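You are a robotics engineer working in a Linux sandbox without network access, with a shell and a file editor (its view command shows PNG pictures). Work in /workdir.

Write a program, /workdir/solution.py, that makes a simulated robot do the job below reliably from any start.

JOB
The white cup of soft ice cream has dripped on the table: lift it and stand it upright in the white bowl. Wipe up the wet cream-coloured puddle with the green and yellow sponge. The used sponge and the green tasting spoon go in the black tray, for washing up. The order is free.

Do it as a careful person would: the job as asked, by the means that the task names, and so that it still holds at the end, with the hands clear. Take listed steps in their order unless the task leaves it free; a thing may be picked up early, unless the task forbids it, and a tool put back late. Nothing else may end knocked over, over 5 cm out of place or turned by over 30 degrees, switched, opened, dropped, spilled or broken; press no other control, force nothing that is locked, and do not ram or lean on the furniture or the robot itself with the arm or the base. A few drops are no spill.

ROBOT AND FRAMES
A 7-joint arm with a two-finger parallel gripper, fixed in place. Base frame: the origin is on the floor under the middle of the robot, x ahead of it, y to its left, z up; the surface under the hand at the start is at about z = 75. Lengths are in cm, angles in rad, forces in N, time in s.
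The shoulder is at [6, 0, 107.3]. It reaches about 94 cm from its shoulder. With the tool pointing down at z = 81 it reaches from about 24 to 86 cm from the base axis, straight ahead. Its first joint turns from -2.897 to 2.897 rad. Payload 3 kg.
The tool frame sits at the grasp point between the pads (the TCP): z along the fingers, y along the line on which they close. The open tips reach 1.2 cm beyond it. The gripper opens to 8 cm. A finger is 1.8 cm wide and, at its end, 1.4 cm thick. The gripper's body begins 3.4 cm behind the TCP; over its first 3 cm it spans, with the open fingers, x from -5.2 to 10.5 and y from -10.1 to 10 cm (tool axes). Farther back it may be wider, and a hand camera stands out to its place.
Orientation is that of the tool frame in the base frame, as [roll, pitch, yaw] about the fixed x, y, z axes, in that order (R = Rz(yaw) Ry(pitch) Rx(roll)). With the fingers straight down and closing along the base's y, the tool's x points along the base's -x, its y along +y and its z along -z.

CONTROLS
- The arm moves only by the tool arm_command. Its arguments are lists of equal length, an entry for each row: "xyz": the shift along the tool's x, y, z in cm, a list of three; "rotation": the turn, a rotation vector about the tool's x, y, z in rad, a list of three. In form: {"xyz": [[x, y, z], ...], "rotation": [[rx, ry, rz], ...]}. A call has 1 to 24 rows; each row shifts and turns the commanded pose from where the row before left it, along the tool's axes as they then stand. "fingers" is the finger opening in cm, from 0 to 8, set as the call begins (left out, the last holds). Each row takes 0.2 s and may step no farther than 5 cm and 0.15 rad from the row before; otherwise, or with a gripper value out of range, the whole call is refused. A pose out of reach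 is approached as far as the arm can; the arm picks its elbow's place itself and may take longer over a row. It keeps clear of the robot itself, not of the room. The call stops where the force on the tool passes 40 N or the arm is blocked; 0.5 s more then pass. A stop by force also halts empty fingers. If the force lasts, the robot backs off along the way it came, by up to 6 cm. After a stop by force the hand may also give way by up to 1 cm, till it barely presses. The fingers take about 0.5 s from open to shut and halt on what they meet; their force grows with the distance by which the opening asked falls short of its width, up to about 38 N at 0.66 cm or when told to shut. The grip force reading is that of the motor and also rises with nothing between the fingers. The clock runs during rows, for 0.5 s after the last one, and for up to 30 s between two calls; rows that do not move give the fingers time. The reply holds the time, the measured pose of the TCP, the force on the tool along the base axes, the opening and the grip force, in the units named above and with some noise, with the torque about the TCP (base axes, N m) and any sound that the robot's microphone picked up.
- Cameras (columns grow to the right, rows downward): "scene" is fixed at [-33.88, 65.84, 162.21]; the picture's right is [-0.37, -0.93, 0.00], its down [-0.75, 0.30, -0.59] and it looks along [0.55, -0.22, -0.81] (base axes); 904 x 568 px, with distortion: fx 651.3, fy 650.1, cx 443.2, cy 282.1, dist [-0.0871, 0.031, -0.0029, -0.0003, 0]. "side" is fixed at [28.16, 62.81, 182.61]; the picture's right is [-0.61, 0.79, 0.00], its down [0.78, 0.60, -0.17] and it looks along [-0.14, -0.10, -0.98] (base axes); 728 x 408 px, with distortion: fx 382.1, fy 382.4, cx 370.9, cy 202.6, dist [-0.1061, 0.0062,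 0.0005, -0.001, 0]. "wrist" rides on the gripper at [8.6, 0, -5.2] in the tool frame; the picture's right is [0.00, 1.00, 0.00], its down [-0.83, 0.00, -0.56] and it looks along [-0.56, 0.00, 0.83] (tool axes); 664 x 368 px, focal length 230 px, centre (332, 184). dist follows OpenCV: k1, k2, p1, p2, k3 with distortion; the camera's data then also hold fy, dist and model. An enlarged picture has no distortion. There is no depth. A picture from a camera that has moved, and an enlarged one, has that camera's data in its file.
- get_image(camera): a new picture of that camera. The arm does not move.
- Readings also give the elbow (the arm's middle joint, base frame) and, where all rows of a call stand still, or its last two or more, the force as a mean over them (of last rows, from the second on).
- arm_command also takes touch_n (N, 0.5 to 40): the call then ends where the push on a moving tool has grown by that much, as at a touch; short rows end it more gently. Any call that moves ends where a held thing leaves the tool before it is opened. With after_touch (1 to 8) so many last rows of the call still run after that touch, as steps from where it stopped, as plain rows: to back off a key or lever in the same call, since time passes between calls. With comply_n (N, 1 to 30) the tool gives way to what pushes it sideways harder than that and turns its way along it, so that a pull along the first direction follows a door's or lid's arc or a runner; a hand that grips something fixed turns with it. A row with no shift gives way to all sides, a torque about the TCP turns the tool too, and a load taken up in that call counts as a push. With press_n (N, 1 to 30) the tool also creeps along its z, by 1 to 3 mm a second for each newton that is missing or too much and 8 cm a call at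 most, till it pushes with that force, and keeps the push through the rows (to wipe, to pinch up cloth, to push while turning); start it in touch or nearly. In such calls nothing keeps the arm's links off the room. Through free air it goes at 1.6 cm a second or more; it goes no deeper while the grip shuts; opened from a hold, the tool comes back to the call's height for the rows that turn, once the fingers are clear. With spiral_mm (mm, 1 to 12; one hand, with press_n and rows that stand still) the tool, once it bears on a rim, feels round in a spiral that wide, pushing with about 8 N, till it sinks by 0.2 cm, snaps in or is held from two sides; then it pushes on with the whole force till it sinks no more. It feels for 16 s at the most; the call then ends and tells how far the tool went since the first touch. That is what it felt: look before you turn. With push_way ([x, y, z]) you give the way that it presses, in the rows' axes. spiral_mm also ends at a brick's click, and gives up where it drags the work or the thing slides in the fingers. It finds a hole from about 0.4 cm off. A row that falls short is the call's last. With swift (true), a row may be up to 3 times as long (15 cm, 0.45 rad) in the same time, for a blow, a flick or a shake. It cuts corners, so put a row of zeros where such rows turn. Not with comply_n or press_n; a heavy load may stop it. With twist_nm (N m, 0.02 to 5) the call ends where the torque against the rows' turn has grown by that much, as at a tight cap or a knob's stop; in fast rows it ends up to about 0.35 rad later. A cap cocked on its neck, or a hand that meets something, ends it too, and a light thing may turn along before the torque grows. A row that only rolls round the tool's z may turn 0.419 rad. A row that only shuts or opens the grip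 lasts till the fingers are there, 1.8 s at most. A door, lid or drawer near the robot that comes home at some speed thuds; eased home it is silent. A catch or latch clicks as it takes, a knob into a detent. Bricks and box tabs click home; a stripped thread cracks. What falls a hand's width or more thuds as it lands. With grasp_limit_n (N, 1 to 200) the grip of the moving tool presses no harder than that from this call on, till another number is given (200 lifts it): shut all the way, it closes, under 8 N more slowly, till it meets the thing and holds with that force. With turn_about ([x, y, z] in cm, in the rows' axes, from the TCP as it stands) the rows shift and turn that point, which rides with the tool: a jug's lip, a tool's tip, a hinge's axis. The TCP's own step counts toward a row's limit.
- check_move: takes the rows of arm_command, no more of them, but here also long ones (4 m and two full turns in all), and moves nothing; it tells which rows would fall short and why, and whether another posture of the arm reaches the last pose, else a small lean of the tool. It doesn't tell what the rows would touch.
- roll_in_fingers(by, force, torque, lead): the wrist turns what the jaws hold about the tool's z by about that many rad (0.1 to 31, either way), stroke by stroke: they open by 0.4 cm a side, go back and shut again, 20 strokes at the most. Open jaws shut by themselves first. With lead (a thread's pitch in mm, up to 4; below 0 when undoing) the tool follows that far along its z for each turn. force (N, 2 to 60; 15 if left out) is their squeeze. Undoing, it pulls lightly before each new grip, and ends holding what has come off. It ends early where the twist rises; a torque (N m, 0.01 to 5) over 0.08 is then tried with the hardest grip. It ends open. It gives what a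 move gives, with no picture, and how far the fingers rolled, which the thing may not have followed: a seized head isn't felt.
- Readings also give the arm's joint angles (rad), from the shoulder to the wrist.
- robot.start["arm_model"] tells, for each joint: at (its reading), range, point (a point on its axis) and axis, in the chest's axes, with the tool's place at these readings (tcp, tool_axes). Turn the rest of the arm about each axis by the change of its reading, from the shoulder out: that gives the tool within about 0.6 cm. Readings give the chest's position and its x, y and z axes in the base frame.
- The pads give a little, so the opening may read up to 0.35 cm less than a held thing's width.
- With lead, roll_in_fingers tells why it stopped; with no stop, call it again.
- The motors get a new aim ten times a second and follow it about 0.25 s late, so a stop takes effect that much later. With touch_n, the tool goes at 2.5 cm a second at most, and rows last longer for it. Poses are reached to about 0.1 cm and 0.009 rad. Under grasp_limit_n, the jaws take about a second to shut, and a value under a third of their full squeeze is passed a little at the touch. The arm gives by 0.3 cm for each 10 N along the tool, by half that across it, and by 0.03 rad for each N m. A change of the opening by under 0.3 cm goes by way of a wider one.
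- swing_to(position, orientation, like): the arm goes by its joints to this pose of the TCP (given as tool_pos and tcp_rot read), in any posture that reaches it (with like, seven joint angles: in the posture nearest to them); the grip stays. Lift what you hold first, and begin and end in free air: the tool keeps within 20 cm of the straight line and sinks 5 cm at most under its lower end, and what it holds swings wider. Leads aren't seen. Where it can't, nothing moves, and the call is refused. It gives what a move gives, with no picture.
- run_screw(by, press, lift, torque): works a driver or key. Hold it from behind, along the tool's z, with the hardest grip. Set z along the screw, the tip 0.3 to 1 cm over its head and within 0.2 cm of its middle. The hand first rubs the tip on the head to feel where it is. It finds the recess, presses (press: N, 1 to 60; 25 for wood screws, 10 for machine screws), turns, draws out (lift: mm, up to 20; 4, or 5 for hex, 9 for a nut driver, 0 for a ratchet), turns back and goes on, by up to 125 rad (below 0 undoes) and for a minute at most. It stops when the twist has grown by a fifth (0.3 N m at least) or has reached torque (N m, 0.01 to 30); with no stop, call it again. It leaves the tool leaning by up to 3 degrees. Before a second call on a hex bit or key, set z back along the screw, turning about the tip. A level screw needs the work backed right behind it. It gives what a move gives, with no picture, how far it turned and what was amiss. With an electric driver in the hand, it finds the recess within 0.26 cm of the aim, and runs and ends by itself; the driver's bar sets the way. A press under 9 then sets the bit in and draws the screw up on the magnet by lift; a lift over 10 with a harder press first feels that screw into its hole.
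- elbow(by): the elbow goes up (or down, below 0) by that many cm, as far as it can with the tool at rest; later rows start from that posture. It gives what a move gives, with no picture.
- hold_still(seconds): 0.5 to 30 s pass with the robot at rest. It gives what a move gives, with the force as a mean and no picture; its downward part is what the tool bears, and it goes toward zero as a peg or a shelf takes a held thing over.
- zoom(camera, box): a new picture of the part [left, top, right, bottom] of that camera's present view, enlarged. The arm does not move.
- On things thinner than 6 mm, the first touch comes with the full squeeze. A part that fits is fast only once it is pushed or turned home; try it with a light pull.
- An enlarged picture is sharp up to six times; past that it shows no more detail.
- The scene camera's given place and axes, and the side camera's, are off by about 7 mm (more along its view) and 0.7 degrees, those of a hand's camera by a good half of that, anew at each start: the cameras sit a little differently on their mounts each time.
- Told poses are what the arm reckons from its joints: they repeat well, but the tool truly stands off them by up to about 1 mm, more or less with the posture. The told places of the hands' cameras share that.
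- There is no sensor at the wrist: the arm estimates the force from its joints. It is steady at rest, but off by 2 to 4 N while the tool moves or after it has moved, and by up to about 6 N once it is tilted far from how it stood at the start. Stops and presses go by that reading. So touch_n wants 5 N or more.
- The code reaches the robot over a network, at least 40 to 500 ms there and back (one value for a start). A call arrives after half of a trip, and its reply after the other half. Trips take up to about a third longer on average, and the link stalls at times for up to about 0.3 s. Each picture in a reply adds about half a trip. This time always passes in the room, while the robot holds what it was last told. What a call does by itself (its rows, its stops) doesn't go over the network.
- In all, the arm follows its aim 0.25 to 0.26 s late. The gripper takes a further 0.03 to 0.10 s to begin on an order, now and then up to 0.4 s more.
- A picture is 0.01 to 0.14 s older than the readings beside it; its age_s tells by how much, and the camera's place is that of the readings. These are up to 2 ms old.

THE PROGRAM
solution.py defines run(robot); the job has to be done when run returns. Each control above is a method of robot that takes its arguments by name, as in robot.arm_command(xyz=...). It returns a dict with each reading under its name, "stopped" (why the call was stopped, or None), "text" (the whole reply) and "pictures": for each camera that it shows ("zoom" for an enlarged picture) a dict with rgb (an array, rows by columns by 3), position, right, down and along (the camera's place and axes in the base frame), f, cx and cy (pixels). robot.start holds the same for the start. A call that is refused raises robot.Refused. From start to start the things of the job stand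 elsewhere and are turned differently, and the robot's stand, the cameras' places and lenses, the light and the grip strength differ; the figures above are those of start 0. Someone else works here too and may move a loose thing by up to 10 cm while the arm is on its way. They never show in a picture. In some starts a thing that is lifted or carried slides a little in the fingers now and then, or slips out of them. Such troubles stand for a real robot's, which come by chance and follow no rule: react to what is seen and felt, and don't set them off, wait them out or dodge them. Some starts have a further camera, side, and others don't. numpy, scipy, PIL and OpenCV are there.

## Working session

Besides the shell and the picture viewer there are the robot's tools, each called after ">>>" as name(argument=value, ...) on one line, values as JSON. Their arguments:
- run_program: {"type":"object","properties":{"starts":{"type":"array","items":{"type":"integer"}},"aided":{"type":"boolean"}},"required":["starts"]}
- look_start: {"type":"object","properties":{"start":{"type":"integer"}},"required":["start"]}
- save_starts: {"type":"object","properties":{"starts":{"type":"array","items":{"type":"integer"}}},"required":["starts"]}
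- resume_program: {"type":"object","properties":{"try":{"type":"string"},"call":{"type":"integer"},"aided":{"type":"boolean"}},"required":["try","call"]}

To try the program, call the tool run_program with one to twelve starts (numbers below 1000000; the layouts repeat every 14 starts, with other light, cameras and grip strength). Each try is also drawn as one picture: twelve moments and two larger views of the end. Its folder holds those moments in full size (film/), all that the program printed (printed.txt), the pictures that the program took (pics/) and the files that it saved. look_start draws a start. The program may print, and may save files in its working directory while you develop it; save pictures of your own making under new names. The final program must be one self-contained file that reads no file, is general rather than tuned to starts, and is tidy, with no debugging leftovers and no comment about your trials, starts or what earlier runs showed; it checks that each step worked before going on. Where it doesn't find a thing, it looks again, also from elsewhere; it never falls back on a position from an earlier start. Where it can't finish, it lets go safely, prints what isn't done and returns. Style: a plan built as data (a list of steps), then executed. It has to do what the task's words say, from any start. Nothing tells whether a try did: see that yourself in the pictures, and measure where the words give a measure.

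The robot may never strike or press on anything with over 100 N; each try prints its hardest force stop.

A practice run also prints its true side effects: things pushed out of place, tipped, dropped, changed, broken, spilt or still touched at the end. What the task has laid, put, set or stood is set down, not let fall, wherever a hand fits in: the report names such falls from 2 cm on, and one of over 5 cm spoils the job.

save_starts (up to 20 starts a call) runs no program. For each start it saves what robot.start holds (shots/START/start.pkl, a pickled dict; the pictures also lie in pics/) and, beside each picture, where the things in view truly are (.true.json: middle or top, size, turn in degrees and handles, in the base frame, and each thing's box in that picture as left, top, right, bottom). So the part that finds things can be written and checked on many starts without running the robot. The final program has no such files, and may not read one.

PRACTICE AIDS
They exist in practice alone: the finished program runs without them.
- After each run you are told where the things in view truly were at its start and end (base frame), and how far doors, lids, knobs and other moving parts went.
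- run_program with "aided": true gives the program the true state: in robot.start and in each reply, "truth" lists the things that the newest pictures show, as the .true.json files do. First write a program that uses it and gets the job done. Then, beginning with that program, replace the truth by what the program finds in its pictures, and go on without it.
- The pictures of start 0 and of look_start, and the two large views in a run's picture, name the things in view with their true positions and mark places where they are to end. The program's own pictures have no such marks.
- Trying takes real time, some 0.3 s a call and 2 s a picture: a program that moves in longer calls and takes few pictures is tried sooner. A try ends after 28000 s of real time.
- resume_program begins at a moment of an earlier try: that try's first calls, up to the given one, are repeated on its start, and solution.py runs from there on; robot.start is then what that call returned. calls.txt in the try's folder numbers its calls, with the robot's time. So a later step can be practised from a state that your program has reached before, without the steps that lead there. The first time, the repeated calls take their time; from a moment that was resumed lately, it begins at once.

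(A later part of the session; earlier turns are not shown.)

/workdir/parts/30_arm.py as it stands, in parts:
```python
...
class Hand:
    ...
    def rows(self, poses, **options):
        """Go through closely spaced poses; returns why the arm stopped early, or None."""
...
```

```bash
cd /workdir && sed -n 960,1379p solution.py
```

```text
    def locate(self, name):
        """Find a thing with the empty hand, and see it from straight above."""
        for at in self.guesses(name):
            for _ in range(3):
                thing = self.spot(name, [self.look_down_on(at)], at, 16)
                if not thing:
                    break
                self.things[name] = thing
                if apart(thing.at, at) < 3:
                    return thing
                at = thing.at
        raise Setback(f"the {name} is nowhere to be seen")

    def known(self, name):
        return self.things.get(name) or self.locate(name)


def survey(job, _):
    """Look the table over from several sides, calibrate the hand camera on it and find the things."""
    hand, scene = job.hand, job.hand.look("scene")
    aim = scene.on_level(scene.centre, job.table)[0]
    rough = [thing.at for name in OUTLINES if (thing := job.spot(name, [scene], aim, 55))]
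    job.middle = np.mean(rough, 0) if len(rough) > 2 else aim
    bearing = job.arm.bearing(job.middle)
    out = np.clip(apart(job.middle, job.arm.shoulder), 50, 65)
    views = []
    for side, tilt, back, height in SURVEY:
        at = np.r_[(job.arm.shoulder + (out - back) * heading(bearing))[:2], job.table + height]
        goal = Pose(at, hand_axes(bearing + side, tilt))
        if not views:
            hand.move(Pose(at, hand.pose.axes), fingers=WIDEST)
        joints = job.arm.posture(goal)
        if joints is not None:
            job.travel(goal, joints)
        views.append(hand.look())
    hand.camera_fix, job.table, agreeing = calibrate(views, job.middle, TABLE_HEIGHT)
    job.calibrated = agreeing > 80
    views = [View(view.picture, hand.camera_fix, view.hidden) for view in views]
    for name in FINDERS:
        thing = job.spot(name, views, job.middle, 45)
        if thing:
            job.things[name] = thing
    for name in FINDERS:
        with suppress(Setback):
            job.known(name)
    light_things = [job.things[name] for name in ("cup", "bowl", "puddle") if name in job.things]
    job.others = find_others(views, job.middle, 45, job.table, light_things)


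def cup_grasps(job, cup):
    """Tilted grasps just under the cup's rim, the deepest first. The palm stays clear of the swirl."""
    bearing, grasps = job.arm.bearing(cup.at), []
    for offset, tilt in product(np.radians(np.arange(0, -171, -10)), np.radians([50, 44, 56])):
        axes = hand_axes(bearing + offset, tilt)
        from_swirl = abs(wrapped(bearing + offset + np.pi - cup.yaw))
        room = np.interp(np.degrees(from_swirl), [0, 20, 60, 90], [4.55, 4.5, 3.95, 3.55])
        grasp = Pose(cup.at + (CUP_RIM - 0.2) * UP - axes @ [0.6, 0, room + PALM], axes)
        origin = Pose.upright(cup.at, bearing + offset)
        hold = Hold("cup", grasp.inverse @ origin, origin)
        grasps.append((room + 0.1 * abs(offset + 0.9) + 0.5 * abs(tilt - 0.86), grasp, hold))
    return [(grasp, hold) for _, grasp, hold in sorted(grasps, key=lambda entry: entry[0])]


def sides_along(job, thing):
    """The two ways to line the hand up with a long thing; first the one that leaves the wrist more room to turn."""
    easiest = job.arm.bearing(thing.at) + np.pi - job.arm.limits[6].mean()
    return sorted((thing.yaw, thing.yaw + np.pi), key=lambda side: abs(wrapped(side - easiest)))


def spoon_grasps(job, spoon):
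    """Grasps from above across the spoon's handle, with the fingertips on the table."""
    for along, side in product((0.3, -1.0, 1.4, -2.5, -3.8), sides_along(job, spoon)):
        grasp = Pose(spoon.at + along * heading(spoon.yaw) + TIP * UP, hand_axes(side))
        yield grasp, Hold("spoon", grasp.inverse @ spoon.pose, spoon.pose)


def sponge_grasps(job, sponge):
    """Grasps from above across the sponge's width, leaning outward only as far as the reach demands."""
    bearing = job.arm.bearing(sponge.at)
    for height, lean, side in product((2.6, 3.2), np.radians([0, 5, 10, 15, 20]), sides_along(job, sponge)):
        grasp = Pose(sponge.at + height * UP, hand_axes(side, lean, bearing))
        squared = Pose(grasp.at, hand_axes(side, lean * np.cos(bearing - side)))    # the pads square it up
        yield grasp, Hold("sponge", squared.inverse @ sponge.pose, sponge.pose)


def bowl_places(job):
    """The middle of the bowl's floor, with the hand coming from one side or another."""
    bowl = job.things["bowl"]
    for offset in np.radians([-40, -30, -55, -20, -70, -10, -90, 0]):
        yield Pose.upright(bowl.at + BOWL_FLOOR * UP, job.arm.bearing(bowl.at) + offset)


def tray_places(job, name, wanted):
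    """Free places across the tray; first those nearest to the wanted distance from its middle towards its far end."""
    tray = job.things["tray"]
    outward = tray.yaw + np.pi * (np.cos(tray.yaw - job.arm.bearing(tray.at)) < 0)
    held = job.hand.pose @ job.hold.pose if job.hold else job.things[name].pose
    yaws = sorted((tray.yaw + np.pi / 2, tray.yaw - np.pi / 2), key=lambda yaw: -heading(yaw) @ held.axes[:, 0])
    for along, yaw in product(sorted(np.arange(-8, 8.1, 0.5), key=lambda along: abs(along - wanted)), yaws):
        place = Pose.upright(tray.at + along * heading(outward) + TRAY_FLOOR * UP, yaw)
        body = place.outward(BODIES[name])
        if job.tray_margin(body) > 1.0 and min(o.distance(body).min() for o in job.obstacles(name, "tray")) > 1.0:
            yield place


def creep_round_cup(hand, grasp):
    """Creep down to the grasp; at a touch on the way, take a shallower one."""
    if hand.feel_down(grasp.at[2], 0.12):
        hand.move(hand.pose.moved(-0.4 * grasp.axes[:, 2]))
        hand.feel_down(grasp.at[2], 0.06)


def creep_to_table(hand, grasp):
    """Creep down until the fingertips touch, and ease them off."""
    if hand.feel_down(grasp.at[2] - 0.4, 0.05):
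        hand.move(hand.pose.raised(0.06))


@dataclass(frozen=True)
class Handling:
    """A thing's grasps, the height and the manner of the last approach to them, and where the thing goes."""
    grasps: Callable
    creep: float
    close_in: Callable
    target: str
    places: Callable


HANDLING = {
    "cup": Handling(cup_grasps, 1.0, creep_round_cup, "bowl", bowl_places),
    "spoon": Handling(spoon_grasps, 0.5, creep_to_table, "tray", lambda job: tray_places(job, "spoon", 7.5)),
    "sponge": Handling(sponge_grasps, 0.8, lambda hand, grasp: hand.feel_down(grasp.at[2], 0.25),
                       "tray", lambda job: tray_places(job, "sponge", -1.0))}


def goals_for(job, hold):
    """The hand's poses that set a held thing down where it goes."""
    return (hold.hand_for(place) for place in HANDLING[hold.name].places(job))


def viewpoints(job, hold):
    """The hand's poses from which the place where a held thing goes shows beside it."""
    short, height = (11, CARRYING_HEIGHTS[0] - BOWL_FLOOR) if hold.name == "cup" else (0, 7.5)
    return (goal.moved(height * UP + short * np.cross(goal.axes[:, 1], UP)) for goal in goals_for(job, hold))


def plan_grasp(job, name):
    """The best grasp from which the arm can also take the thing where it goes: pose, hold and the posture above it."""
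    handling = HANDLING[name]
    for grasp, hold in handling.grasps(job, job.things[name]):
        joints = job.arm.posture(grasp)
        above = joints is not None and job.arm.follow(joints, [grasp.raised(HOVER)])
        resting_on = [handling.target] if name != "cup" and hold.origin.at[2] > job.table else []
        if not above or job.clearance([joints], name, *resting_on, opening=GRIPS[name].opening) < 0.3:
            continue
        near = job.way(hold, joints, islice(viewpoints(job, hold), 8))
        if near and job.way(hold, near.joints, islice(goals_for(job, hold), 8), handling.target):
            return grasp, hold, above[-1]
    raise Setback(f"no grasp of the {name} will do")


def drift_of(job, name, needed=False):
    """Look at a thing from where the hand is; returns the small move from its noted place to its seen one."""
    known = job.things[name]
    seen = job.spot(name, [job.look()], known.at, 14)
    if not seen and needed:
        raise Setback(f"the {name} isn't where it was")
    job.things[name] = seen = seen or known
    twist = 0.0 if name == "cup" else wrapped(2 * (seen.yaw - known.yaw)) / 2
    if apart(seen.at, known.at) > (2.2 if name == "sponge" else 1.2) or abs(twist) > 0.2:
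        raise Setback(f"the {name} has been moved")
    return Pose.upright(seen.at, twist) @ Pose.upright(-known.at, 0.0)


def take(job, name):
    """Close in on a thing, looking at it on the way, then grip it and lift it."""
    hand, grip, handling = job.hand, GRIPS[name], HANDLING[name]
    job.locate(name)
    job.notice_moves()
    grasp, hold, joints = plan_grasp(job, name)
    job.travel(grasp.raised(HOVER), joints)
    tall = name == "cup"    # a blind grasp would knock it over; flat things show too much aslant from close by
    grasp = drift_of(job, name, needed=tall) @ grasp
    hand.move(grasp.raised(4), step=2, fingers=grip.opening)
    closer = drift_of(job, name, needed=tall) @ grasp
    if tall or apart(closer.at, grasp.at) > 0.7:
        grasp = closer
    hand.move(grasp.raised(handling.creep), step=2, exact=True)
    drift_of(job, name)
    handling.close_in(hand, grasp)
    hand.grip(grip.shut, grip.force)
    job.hold, hold.origin = hold, Pose.upright(job.things[name].at, hold.origin.yaw)
    if not job.holding():
        raise Setback(f"the fingers missed the {name}")
    job.lug(hand.pose.raised(CARRYING_HEIGHTS[0]), step=0.6)


def measure_cup_in_hand(job):
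    """See by its rim, from straight above, whether the cup has slid in the fingers."""
    hand = job.hand.pose
    rim = (hand @ job.hold.pose).at + CUP_RIM * UP
    middle, _, share = fit_rim(View(job.view.picture, job.view.fix), rim, rim[2], CUP_RADIUS, thin=True, slack=0.45)
    if share > 0.5:
        job.hold.pose = job.hold.pose.moved(np.r_[middle - rim[:2], 0] @ hand.axes)


def bring_near(job, target):
    """Carry the held thing to where its target shows beside it, and see that the target hasn't been moved."""
    slack = 0.8 if target == "bowl" else 1.3
    for _ in range(4):
        known = job.things[target]
        job.carry(viewpoints(job, job.hold))
        seen = job.spot(target, [job.look()], known.at, 14)
        if not seen:
            job.lug(job.hand.pose.raised(8))
            seen = job.spot(target, [job.look()], known.at, 18)
        if not seen:
            raise Setback(f"the {target} isn't where it was")
        if apart(seen.at, known.at) < slack and abs(wrapped(2 * (seen.yaw - known.yaw))) < 0.3:
            return
        job.things[target] = seen
    raise Setback(f"the {target} doesn't stay put")


def release(job):
    """Open the fingers and draw them back and up."""
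    hand, opening = job.hand, GRIPS[job.hold.name].opening if job.hold else WIDEST
    job.hold = None
    hand.grip(opening)
    back = hand.pose.moved(-2 * hand.pose.axes[:, 2])
    hand.move(back, back.raised(HOVER - 2).at_least(job.table + CUP_TOP + 3), step=2)


def set_down(job, goal):
    """Lower the held thing to this pose of the hand until it bears, and let go of it."""
    hand, name = job.hand, job.hold.name
    job.lug(goal.raised(min(hand.pose.at[2] - goal.at[2], 4.5)))
    met = hand.feel_down(goal.at[2] + 0.8, 0.3) or hand.feel_down(goal.at[2] - 1.3, 0.09)
    if not job.holding():
        raise Setback(f"the {name} slipped out")
    if not met or hand.pose.at[2] > goal.at[2] + 1.8:
        raise Setback(f"the {name} didn't come to bear where it should")
    place = hand.pose @ job.hold.pose
    job.things[name] = Thing(np.r_[place.at[:2], job.level(name, place.at)], place.yaw)
    release(job)


def put_away(job, name):
    """Take a thing, unless it is in the hand already, and set it down where it goes."""
    target = HANDLING[name].target
    if not job.hold:
        job.locate(target)
        take(job, name)
    bring_near(job, target)
    if name == "cup":
        measure_cup_in_hand(job)
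    set_down(job, job.carry(goals_for(job, job.hold), target))


def wiping_lanes(job, hold, joints, wet):
    """The corners of a rectangle round which the sponge covers the wet points without meeting anything, or None.

    The best is the one that overruns them most, keeps the most room and turns the hand least.
    """
    middle, now = np.r_[wet.mean(0), job.table], (job.arm.forward(joints)[0] @ hold.pose).yaw
    shape, obstacles = np.vstack([HAND_BODY, hold.body]), job.obstacles("sponge")
    ends, sides = (1.5, 0.7), (3.5, 1.0, -1.0)
    options = sorted(product(np.radians(np.arange(-165, 181, 15)), (2.0, 0.8), ends, ends, sides, sides),
                     key=lambda option: 0.3 * abs(option[0]) - np.dot(option[1:], [0.8, 1, 1, 0.3, 0.3]))
    for twist, room, back, front, right, left in options:
        along, across = local(wet, middle, now + twist)
        lanes = min(along.min() + SPONGE_SIZE[0] / 2 - back, 0), max(along.max() - SPONGE_SIZE[0] / 2 + front, 0)
        span = np.linspace(across.min() - right, across.max() + left, 7)
        frame = Pose.upright(middle, now + twist)
        spots = [[hold.hand_for(frame.moved(frame.axes @ [x, y, 0])) for y in span] for x in lanes]
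        swept = np.vstack([pose.outward(shape) for lane in spots for pose in lane])
        if all(obstacle.distance(swept).min() > room for obstacle in obstacles):
            corners = [lane[end] for lane in spots for end in (0, -1)]
            way = job.way(hold, joints, corners[:1])
            if way and job.arm.follow(way.joints, corners):
                return corners
    return None


def wipe(job, name):
    """Rub the sponge to and fro over what is wet, lane by lane."""
    hand, puddle = job.hand, job.known("puddle")
    if not job.hold:
        job.known("tray")
        take(job, name)
    seen = job.spot("puddle", [job.look_down_on(puddle.at)], puddle.at, 8)
    if job.wet is None:
        job.wet = np.vstack([puddle.points, seen.points]) if seen and apart(seen.at, puddle.at) < 4 else puddle.points
        job.things["puddle"] = patch(job.wet, job.table)
    job.notice_moves()
    corners = wiping_lanes(job, job.hold, hand.joints, job.wet)
    if not corners:
        raise Setback("no room to wipe")
    job.carry(corners[:1])
    job.lug(corners[0].raised(0.8))
    pressing = dict(press_n=WIPING_FORCE, push_way=(-UP @ hand.pose.axes).tolist())
    hand.rest(**pressing)
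    for lane in (corners[:2], corners[2:]) * 2:
        job.lug(*(corner.raised(hand.pose.at[2] - corner.at[2]) for corner in (*lane, lane[0])), step=1.0, **pressing)
        if hand.pose.at[2] < job.table + TIP + 0.25:
            raise Setback("the sponge has slid in the fingers")
    job.lug(hand.pose.raised(3))


def cup_would_hinder(job):
    """Whether the cup, once in the bowl, would leave no room to take the spoon or the sponge, or to wipe."""
    present = job.things
    if set(present) != set(FINDERS):
        return False
    job.things = {**present, "cup": Thing(present["bowl"].at + BOWL_FLOOR * UP)}
    try:
        plan_grasp(job, "spoon")
        _, hold, joints = plan_grasp(job, "sponge")
        return not wiping_lanes(job, hold, joints, present["puddle"].points)
    except Setback:
        return True
    finally:
        job.things = present


def cup_in_bowl(job, name):
    cup = job.locate(name)
    bowl = job.spot("bowl", [job.view], cup.at, 8)
    if bowl:
        job.things["bowl"] = bowl
    return bool(bowl) and apart(cup.at, bowl.at) < 1.0


def in_tray(job, name):
    if job.hold:
        return False
    job.locate("tray")
    thing = job.spot(name, [job.view], job.things["tray"].at, 16) or job.locate(name)
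    job.things[name] = thing
    return job.tray_margin(thing.pose.outward(BODIES[name])) > -0.5


def table_dry(job, _):
    puddle = job.known("puddle")
    film = find_film(job.look_down_on(puddle.at), puddle)
    if len(film):
        job.wet = film
    return not len(film)


@dataclass(frozen=True)
class Step:
    """A piece of the job: the thing it takes, how it is done, how to see that it holds, and why it may have to wait."""
    words: str
    thing: str
    do: Callable
    holds: Callable
    waits: Callable = None


PLAN = [
    Step("look the table over", None, survey, lambda job, _: job.calibrated),
    Step("stand the cup in the bowl", "cup", put_away, cup_in_bowl, waits=cup_would_hinder),
    Step("put the spoon in the tray", "spoon", put_away, in_tray),
    Step("wipe up the puddle", "sponge", wipe, table_dry),
    Step("put the sponge in the tray", "sponge", put_away, in_tray)]


def let_go(job):
    """Empty the hand safely: what it still holds goes back where it stood, or where it belongs, or straight down."""
    hand = job.hand
    hand.rest()
    if job.holding():
        try:
            goals = [job.hold.hand_for(job.hold.origin), *goals_for(job, job.hold)]
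            return set_down(job, job.carry(goals, HANDLING[job.hold.name].target))
        except Setback:
            if job.holding():
                hand.feel_down(job.table + TIP, 0.15)
    if job.hold:
        job.things[job.hold.name].at[:2] = (hand.pose @ job.hold.pose).at[:2]
    if hand.pose.at[2] < job.table + CUP_TOP + 3 or hand.opening < WIDEST - 0.5:
        release(job)


def attempt(job, step, only_check=False):
    """Do a step and see whether it holds. After a setback the hand is left empty and clear."""
    try:
        if job.hold and job.hold.name != step.thing:
            let_go(job)
        if not only_check:
            step.do(job, step.thing)
        return step.holds(job, step.thing)
    except Setback as setback:
        print(f"Setback in '{step.words}': {setback}")
        with suppress(Setback):
            let_go(job)
        return False


def run(robot):
    """Work through the plan, and go over it again until a whole round finds nothing left to do."""
    job, holds = Job(robot), {}
    for rounds_done in range(ROUNDS):
        settled = True
        for step in PLAN:
            if rounds_done == 0 and step.waits and step.waits(job):
                continue
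            holds[step] = step in holds and attempt(job, step, only_check=True)
            if not holds[step]:
                settled = False
                holds[step] = any(attempt(job, step) for _ in range(ATTEMPTS))
        if settled:
            break
    with suppress(Setback):
        if job.hold:
            let_go(job)
        job.rise(25)
    undone = [step.words for step in PLAN if not holds[step]]
    print("Not done: " + "; ".join(undone) if undone else "The job is done.")
```

>>> run_program(starts=[100,101,102,103,104,105,106,107,108,109,110,111])

```text
start 100: the program ran to its end; ended at 219 s after 108 calls; force stops 0; side effects: none; picture: runs/017_start100/film.png
truly, at the start (base frame, cm): small white ice cream cup middle [30.3, 45.5, 80.4], turned 89.0 degrees; sundae bowl middle [45.2, 80.6, 77.3], turned 133.0 degrees; tasting spoon middle [42.4, 33.3, 75.2], turned 43.0 degrees; serving tray middle [13.2, 53.5, 75.8], turned -12.0 degrees; sponge middle [21.3, 75.1, 76.6]
truly, at the end (base frame, cm): small white ice cream cup middle [45.2, 80.5, 81.1], turned 122.0 degrees; sundae bowl middle [45.2, 80.6, 77.3], turned 133.0 degrees; tasting spoon middle [14.7, 60.6, 75.6], turned -12.0 degrees; serving tray middle [13.2, 53.5, 75.8], turned -12.0 degrees; sponge middle [13.2, 52.4, 77.0]; grey data lead middle [-14.5, 47.1, 75.2]; data lead plug middle [-11.4, 77.2, 75.3], turned 105.0 degrees
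The job is done.

start 101: the program ran to its end; ended at 274 s after 140 calls; force stops 0; side effects: none; picture: runs/017_start101/film.png
truly, at the start (base frame, cm): small white ice cream cup middle [48.1, 44.9, 80.4], turned 6.0 degrees; sundae bowl middle [48.1, 60.6, 77.3], turned 170.0 degrees; tasting spoon middle [26.2, 37.7, 75.2], turned -52.0 degrees; serving tray middle [6.8, 41.4, 75.8], turned 170.0 degrees; sponge middle [16.7, 80.2, 76.6]; grey data lead middle [-19.5, 47.1, 75.2]; data lead plug middle [-16.4, 77.2, 75.3], turned 105.0 degrees; data lead plug middle [-35.1, 74.4, 75.3], turned 130.0 degrees
truly, at the end (base frame, cm): small white ice cream cup middle [48.2, 60.7, 81.1], turned 100.0 degrees; sundae bowl middle [48.1, 60.6, 77.3], turned 170.0 degrees; tasting spoon middle [8.0, 48.8, 75.6], turned -10.0 degrees; serving tray middle [6.8, 41.4, 75.8], turned 170.0 degrees; sponge middle [6.6, 40.4, 77.0]; grey data lead middle [-19.5, 47.1, 75.2]
Setback in 'put the spoon in the tray': stopped in row 8: the held thing left the tool; the commanded pose is now the measured one
Setback in 'put the spoon in the tray': the spoon has been moved
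The job is done.

start 102: the program ran to its end; ended at 211 s after 107 calls; force stops 0; side effects: none; picture: runs/017_start102/film.png
truly, at the start (base frame, cm): small white ice cream cup middle [33.7, 49.0, 80.4], turned 79.0 degrees; sundae bowl middle [32.3, 81.7, 77.3], turned -28.0 degrees; tasting spoon middle [43.7, 51.7, 75.2], turned -54.0 degrees; serving tray middle [8.6, 53.2, 75.8], turned -91.0 degrees; sponge middle [10.5, 76.4, 76.6]
truly, at the end (base frame, cm): small white ice cream cup middle [32.2, 81.7, 81.1], turned 112.0 degrees; sundae bowl middle [32.3, 81.7, 77.3], turned -28.0 degrees; tasting spoon middle [16.1, 53.0, 75.6], turned -91.0 degrees; serving tray middle [8.6, 53.2, 75.8], turned -91.0 degrees; sponge middle [7.8, 53.1, 77.0]; grey data lead middle [-19.5, 47.1, 75.2]; data lead plug middle [-16.4, 77.2, 75.3], turned 105.0 degrees
The job is done.

start 103: the program ran to its end; ended at 194 s after 108 calls; force stops 0; side effects: none; picture: runs/017_start103/film.png
truly, at the start (base frame, cm): small white ice cream cup middle [43.0, 61.9, 80.4], turned -121.0 degrees; sundae bowl middle [36.8, 82.8, 77.3], turned -143.0 degrees; tasting spoon middle [47.5, 50.1, 75.2], turned -44.0 degrees; serving tray middle [6.8, 53.3, 75.8], turned 6.0 degrees; sponge middle [10.3, 76.0, 76.6]; grey data lead middle [-19.5, 47.1, 75.2]
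truly, at the end (base frame, cm): small white ice cream cup middle [36.9, 83.0, 81.1], turned -103.0 degrees; sundae bowl middle [36.8, 82.8, 77.3], turned -143.0 degrees; tasting spoon middle [6.2, 60.8, 75.6], turned 6.0 degrees; serving tray middle [6.8, 53.3, 75.8], turned 6.0 degrees; sponge middle [6.8, 52.5, 77.0]; grey data lead middle [-19.5, 47.1, 75.2]; data lead plug middle [-16.4, 77.2, 75.3], turned 105.0 degrees; marker pen middle [-12.0, 85.0, 75.9], turned -175.0 degrees
The job is done.

start 104: the program ran to its end; ended at 219 s after 109 calls; force stops 0; side effects: none; picture: runs/017_start104/film.png
truly, at the start (base frame, cm): small white ice cream cup middle [47.2, 62.5, 80.4], turned 35.0 degrees; sundae bowl middle [38.3, 82.9, 77.3], turned -55.0 degrees; tasting spoon middle [48.0, 50.1, 75.2], turned -117.0 degrees; serving tray middle [15.7, 50.3, 75.8], turned -122.0 degrees; sponge middle [5.9, 80.2, 76.6]; grey data lead middle [-14.5, 52.1, 75.2]
truly, at the end (base frame, cm): small white ice cream cup middle [38.2, 82.9, 81.1], turned 118.0 degrees; sundae bowl middle [38.3, 82.9, 77.3], turned -55.0 degrees; tasting spoon middle [9.3, 54.2, 75.6], turned -122.0 degrees; serving tray middle [15.7, 50.3, 75.8], turned -122.0 degrees; sponge middle [16.6, 49.7, 77.0]; grey data lead middle [-14.5, 52.1, 75.2]
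The job is done.

start 105: the program ran to its end; ended at 249 s after 108 calls; force stops 0; side effects: none; picture: runs/017_start105/film.png
truly, at the start (base frame, cm): small white ice cream cup middle [47.5, 58.1, 80.4], turned -91.0 degrees; sundae bowl middle [30.8, 76.9, 77.3], turned 8.0 degrees; tasting spoon middle [46.1, 46.0, 75.2], turned -123.0 degrees; serving tray middle [10.4, 39.5, 75.8], turned 179.0 degrees; sponge middle [6.2, 75.5, 76.6]; grey data lead middle [-19.5, 47.1, 75.2]
truly, at the end (base frame, cm): small white ice cream cup middle [31.0, 76.9, 81.1], turned -74.0 degrees; sundae bowl middle [30.8, 76.9, 77.3], turned 8.0 degrees; tasting spoon middle [10.6, 46.8, 75.6], turned 178.0 degrees; serving tray middle [10.4, 39.1, 75.8], turned 179.0 degrees; sponge middle [10.4, 38.1, 77.0]; grey data lead middle [-19.5, 47.1, 75.2]
The job is done.

start 106: the program ran to its end; ended at 244 s after 124 calls; force stops 0; side effects: none; picture: runs/017_start106/film.png
truly, at the start (base frame, cm): small white ice cream cup middle [41.7, 64.4, 80.4], turned -180.0 degrees; sundae bowl middle [37.1, 75.4, 77.3], turned -90.0 degrees; tasting spoon middle [44.8, 47.5, 75.2], turned -63.0 degrees; serving tray middle [18.7, 38.7, 75.8], turned -66.0 degrees; sponge middle [21.3, 79.3, 76.6]; grey data lead middle [-19.5, 47.1, 75.2]; data lead plug middle [-16.4, 77.2, 75.3], turned 105.0 degrees
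truly, at the end (base frame, cm): small white ice cream cup middle [37.2, 75.4, 81.1], turned -161.0 degrees; sundae bowl middle [37.1, 75.4, 77.3], turned -90.0 degrees; tasting spoon middle [25.6, 41.8, 75.6], turned -65.0 degrees; serving tray middle [18.9, 38.8, 75.8], turned -65.0 degrees; sponge middle [17.9, 38.2, 77.0]; grey data lead middle [-19.5, 47.1, 75.2]
Setback in 'stand the cup in the bowl': stopped in row 8: the held thing left the tool; the commanded pose is now the measured one
The job is done.

start 107: the program ran to its end; ended at 195 s after 109 calls; force stops 0; side effects: none; picture: runs/017_start107/film.png
truly, at the start (base frame, cm): small white ice cream cup middle [42.7, 64.4, 80.4], turned 175.0 degrees; sundae bowl middle [22.6, 78.1, 77.3], turned 95.0 degrees; tasting spoon middle [42.8, 48.3, 75.2], turned -35.0 degrees; serving tray middle [11.7, 35.1, 75.8], turned 55.0 degrees; sponge middle [6.2, 82.0, 76.6]; reset key middle [54.2, -7.7, 114.8], slid to -0.0 (shut 0.0, open 0.2); vanilla lever middle [69.5, 1.5, 111.0], turned to -0.0 degrees (shut 0.0, open 40.0); firm key middle [56.5, -7.7, 114.8], slid to -0.0 (shut 0.0, open 0.2); upper right head knob middle [64.3, -3.9, 103.8], turned to 0.0 degrees (shut 0.0, open 180.0); soft key middle [58.8, -7.7, 114.8], slid to -0.0 (shut 0.0, open 0.2); lower right head knob middle [64.3, -3.9, 94.7], turned to 0.0 degrees (shut 0.0, open 180.0); freeze key middle [61.1, -7.7, 114.8], slid to -0.0 (shut 0.0, open 0.2); wash key middle [63.4, -7.7, 114.8], slid to -0.0 (shut 0.0, open 0.2); stop key middle [65.7, -7.7, 114.8], slid to -0.0 (shut 0.0, open 0.2); twist lever middle [75.7, 1.5, 111.0], turned to -0.0 degrees (shut 0.0, open 40.0)
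truly, at the end (base frame, cm): small white ice cream cup middle [22.8, 78.2, 81.1], turned -157.0 degrees; sundae bowl middle [22.6, 78.1, 77.3], turned 95.0 degrees; tasting spoon middle [5.4, 39.7, 75.6], turned -125.0 degrees; serving tray middle [11.3, 35.4, 75.8], turned 55.0 degrees; sponge middle [12.1, 35.1, 77.0]; grey data lead middle [-19.5, 47.1, 75.2]
truly, parts that move: reset key slides from 0 (shut) to 2 (open) mm: -0 at the start, -0 to -0 on the way, -0 at the end; vanilla lever turns from 0 (shut) to 40 (open) degrees: -0 at the start, -0 to -0 on the way, -0 at the end; firm key slides from 0 (shut) to 2 (open) mm: -0 at the start, -0 to -0 on the way, -0 at the end; upper right head knob turns from 0 (shut) to 180 (open) degrees: 0 at the start, 0 to 0 on the way, 0 at the end; soft key slides from 0 (shut) to 2 (open) mm: -0 at the start, -0 to -0 on the way, -0 at the end; lower right head knob turns from 0 (shut) to 180 (open) degrees: 0 at the start, 0 to 0 on the way, 0 at the end; freeze key slides from 0 (shut) to 2 (open) mm: -0 at the start, -0 to -0 on the way, -0 at the end; wash key slides from 0 (shut) to 2 (open) mm: -0 at the start, -0 to -0 on the way, -0 at the end
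The job is done.

start 108: the program ran to its end; ended at 193 s after 107 calls; force stops 0; side effects: none; picture: runs/017_start108/film.png
truly, at the start (base frame, cm): small white ice cream cup middle [29.3, 47.0, 80.4], turned 106.0 degrees; sundae bowl middle [47.0, 59.5, 77.3], turned 7.0 degrees; tasting spoon middle [29.0, 36.9, 75.2], turned -38.0 degrees; serving tray middle [12.0, 51.9, 75.8], turned -170.0 degrees; sponge middle [5.5, 76.5, 76.6]
truly, at the end (base frame, cm): small white ice cream cup middle [47.0, 59.5, 81.1], turned 108.0 degrees; sundae bowl middle [47.0, 59.5, 77.3], turned 7.0 degrees; tasting spoon middle [10.7, 59.2, 75.6], turned 9.0 degrees; serving tray middle [12.0, 51.9, 75.8], turned -170.0 degrees; sponge middle [12.2, 50.9, 77.0]; grey data lead middle [-19.5, 47.1, 75.2]; data lead plug middle [-16.4, 77.2, 75.3], turned 105.0 degrees
The job is done.

start 109: the program ran to its end; ended at 217 s after 108 calls; force stops 0; side effects: none; picture: runs/017_start109/film.png
truly, at the start (base frame, cm): small white ice cream cup middle [31.3, 47.4, 80.4], turned 84.0 degrees; sundae bowl middle [33.9, 80.0, 77.3], turned -27.0 degrees; tasting spoon middle [43.7, 52.3, 75.2], turned -80.0 degrees; serving tray middle [7.4, 54.9, 75.8], turned 171.0 degrees; sponge middle [5.4, 77.5, 76.6]; grey data lead middle [-24.5, 47.1, 75.2]
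truly, at the end (base frame, cm): small white ice cream cup middle [33.9, 80.0, 81.1], turned 113.0 degrees; sundae bowl middle [33.9, 80.0, 77.3], turned -27.0 degrees; tasting spoon middle [8.5, 62.1, 75.6], turned -9.0 degrees; serving tray middle [7.3, 54.6, 75.8], turned 171.0 degrees; sponge middle [7.0, 53.7, 77.0]; grey data lead middle [-24.5, 47.1, 75.2]; data lead plug middle [-21.5, 77.2, 75.3], turned 105.0 degrees
The job is done.

start 110: the program ran to its end; ended at 191 s after 108 calls; force stops 0; side effects: none; picture: runs/017_start110/film.png
truly, at the start (base frame, cm): small white ice cream cup middle [43.7, 49.4, 80.4], turned -60.0 degrees; sundae bowl middle [48.7, 64.9, 77.3], turned -3.0 degrees; tasting spoon middle [30.0, 51.4, 75.2], turned 165.0 degrees; serving tray middle [6.9, 47.6, 75.8], turned -175.0 degrees; sponge middle [13.3, 78.3, 76.6]; grey data lead middle [-19.5, 47.1, 75.2]
truly, at the end (base frame, cm): small white ice cream cup middle [48.8, 64.8, 81.1], turned -87.0 degrees; sundae bowl middle [48.7, 64.9, 77.3], turned -3.0 degrees; tasting spoon middle [6.3, 55.0, 75.6], turned -175.0 degrees; serving tray middle [6.9, 47.6, 75.8], turned -175.0 degrees; sponge middle [7.0, 46.7, 77.0]; grey data lead middle [-19.5, 47.1, 75.2]
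The job is done.

start 111: the program ran to its end; ended at 219 s after 108 calls; force stops 0; side effects: none; picture: runs/017_start111/film.png
truly, at the start (base frame, cm): small white ice cream cup middle [20.8, 56.5, 80.4], turned -32.0 degrees; sundae bowl middle [50.9, 72.2, 77.3], turned 172.0 degrees; tasting spoon middle [44.7, 36.7, 75.2], turned -67.0 degrees; serving tray middle [13.2, 42.1, 75.8], turned -91.0 degrees; sponge middle [13.8, 68.6, 76.6]; grey data lead middle [-14.5, 47.1, 75.2]
truly, at the end (base frame, cm): small white ice cream cup middle [51.0, 72.1, 81.1], turned -79.0 degrees; sundae bowl middle [50.9, 72.2, 77.3], turned 172.0 degrees; tasting spoon middle [20.8, 41.9, 75.6], turned -91.0 degrees; serving tray middle [13.2, 42.1, 75.8], turned -91.0 degrees; sponge middle [12.3, 42.1, 77.0]; grey data lead middle [-14.5, 47.1, 75.2]
The job is done.
```

```bash
cd /workdir; cp solution.py solution_017.py; ls runs/017_start100 runs/017_start100/film; cat montage.py; cat t_wipe.py
```

```text
runs/017_start100:
calls.txt
film
film.png
pics
printed.txt
solution.py

runs/017_start100/film:
00_0s.png
01_12s.png
02_26s.png
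03_48s.png
04_63s.png
05_83s.png
06_95s.png
07_117s.png
08_131s.png
09_159s.png
10_186s.png
11_219s.png
import sys,cv2,numpy as np
out=sys.argv[1]; cols=int(sys.argv[2]); w=int(sys.argv[3])
ims=[]
for f in sys.argv[4:]:
    im=cv2.imread(f)
    if im is None: continue
    im=cv2.resize(im,(w,int(im.shape[0]*w/im.shape[1])),interpolation=cv2.INTER_AREA if im.shape[1]>w else cv2.INTER_CUBIC)
    cv2.putText(im,f[-28:],(4,14),0,0.45,(0,255,255),1)
    ims.append(im)
h=max(i.shape[0] for i in ims)
ims=[np.pad(i,((0,h-i.shape[0]),(0,0),(0,0))) for i in ims]
while len(ims)%cols: ims.append(np.zeros_like(ims[0]))
cv2.imwrite(out,np.vstack([np.hstack(ims[i:i+cols]) for i in range(0,len(ims),cols)]))
import pickle,sys
exec(''.join(open('parts/'+f).read() for f in ('00_head.py','10_view.py','20_find.py')));DBG=False
o=pickle.load(open(sys.argv[1]+'/out.pkl','rb'));at,pts=o['pud'];g=Grid(at,10,0.05);ims=[]
for p in o['views']:
    v=View(p,o['fix']);rgb,_=v.sample(v.rgb,g.at(75.));w,_=v.sample(v.warmth,g.at(75.))
    r=np.linalg.norm(g.xy-at[:2],axis=2);print(np.median(w[r<3]).round(4),np.median(w[(r>5.5)&(r<7)]).round(4))
    ims.append(np.vstack([rgb[...,::-1],cv2.cvtColor(np.clip(cv2.GaussianBlur(w,(0,0),3)*1500+100,0,255).astype(np.uint8),cv2.COLOR_GRAY2BGR)]))
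cv2.imwrite('v/a.png',cv2.resize(np.hstack(ims),None,fx=.53,fy=.53,interpolation=cv2.INTER_AREA))
```

View /workdir/runs/017_start106/film.png

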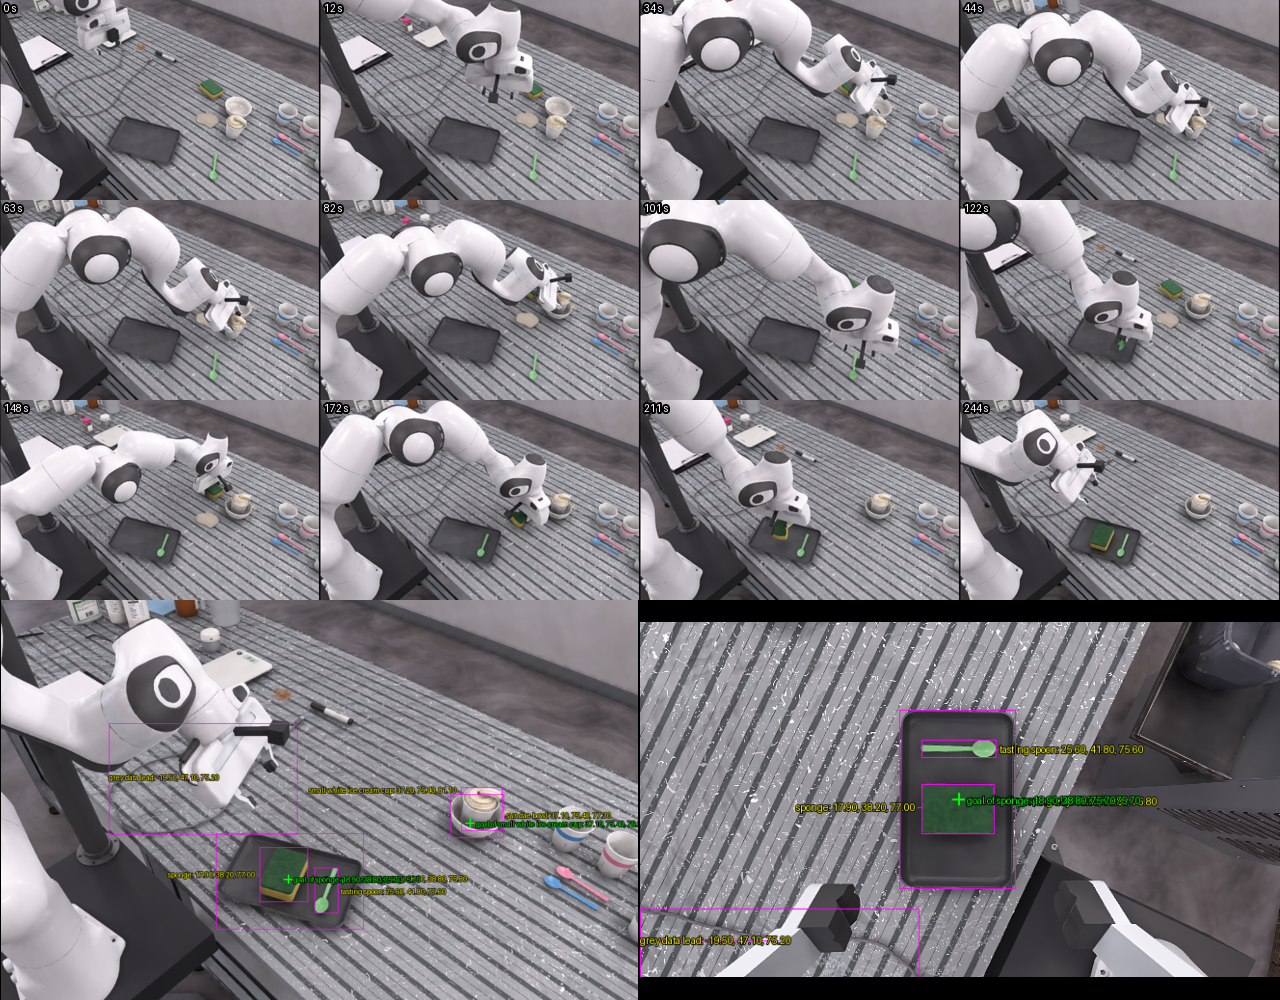

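```bash
cd /workdir && cat > ends.py <<'E'
import sys,glob,cv2,numpy as np
out=sys.argv[1]; rows=[]
for d in sys.argv[2:]:
    fs=sorted(glob.glob(d+'/film/*.png'))
    pair=[]
    for f in (fs[0],fs[-1]):
        im=cv2.imread(f); h,w=im.shape[:2]
        im=cv2.resize(im[int(h*.25):,int(w*.25):],(450,282),interpolation=cv2.INTER_AREA)
        cv2.putText(im,d[-8:]+' '+f.split('/')[-1],(4,14),0,0.45,(0,255,255),1); pair.append(im)
    rows.append(np.hstack(pair))
if len(rows)%2: rows.append(rows[0]*0)
cv2.imwrite(out,np.vstack([np.hstack(rows[i:i+2]) for i in range(0,len(rows),2)]))
E
python3 ends.py v/a.png runs/017_start10[0-5]; python3 ends.py v/b.png runs/017_start10[6-9] runs/017_start11[01]; python3 -c "
import cv2;print(cv2.imread('runs/017_start100/film/00_0s.png').shape)"
```

```text
(400, 640, 3)
```

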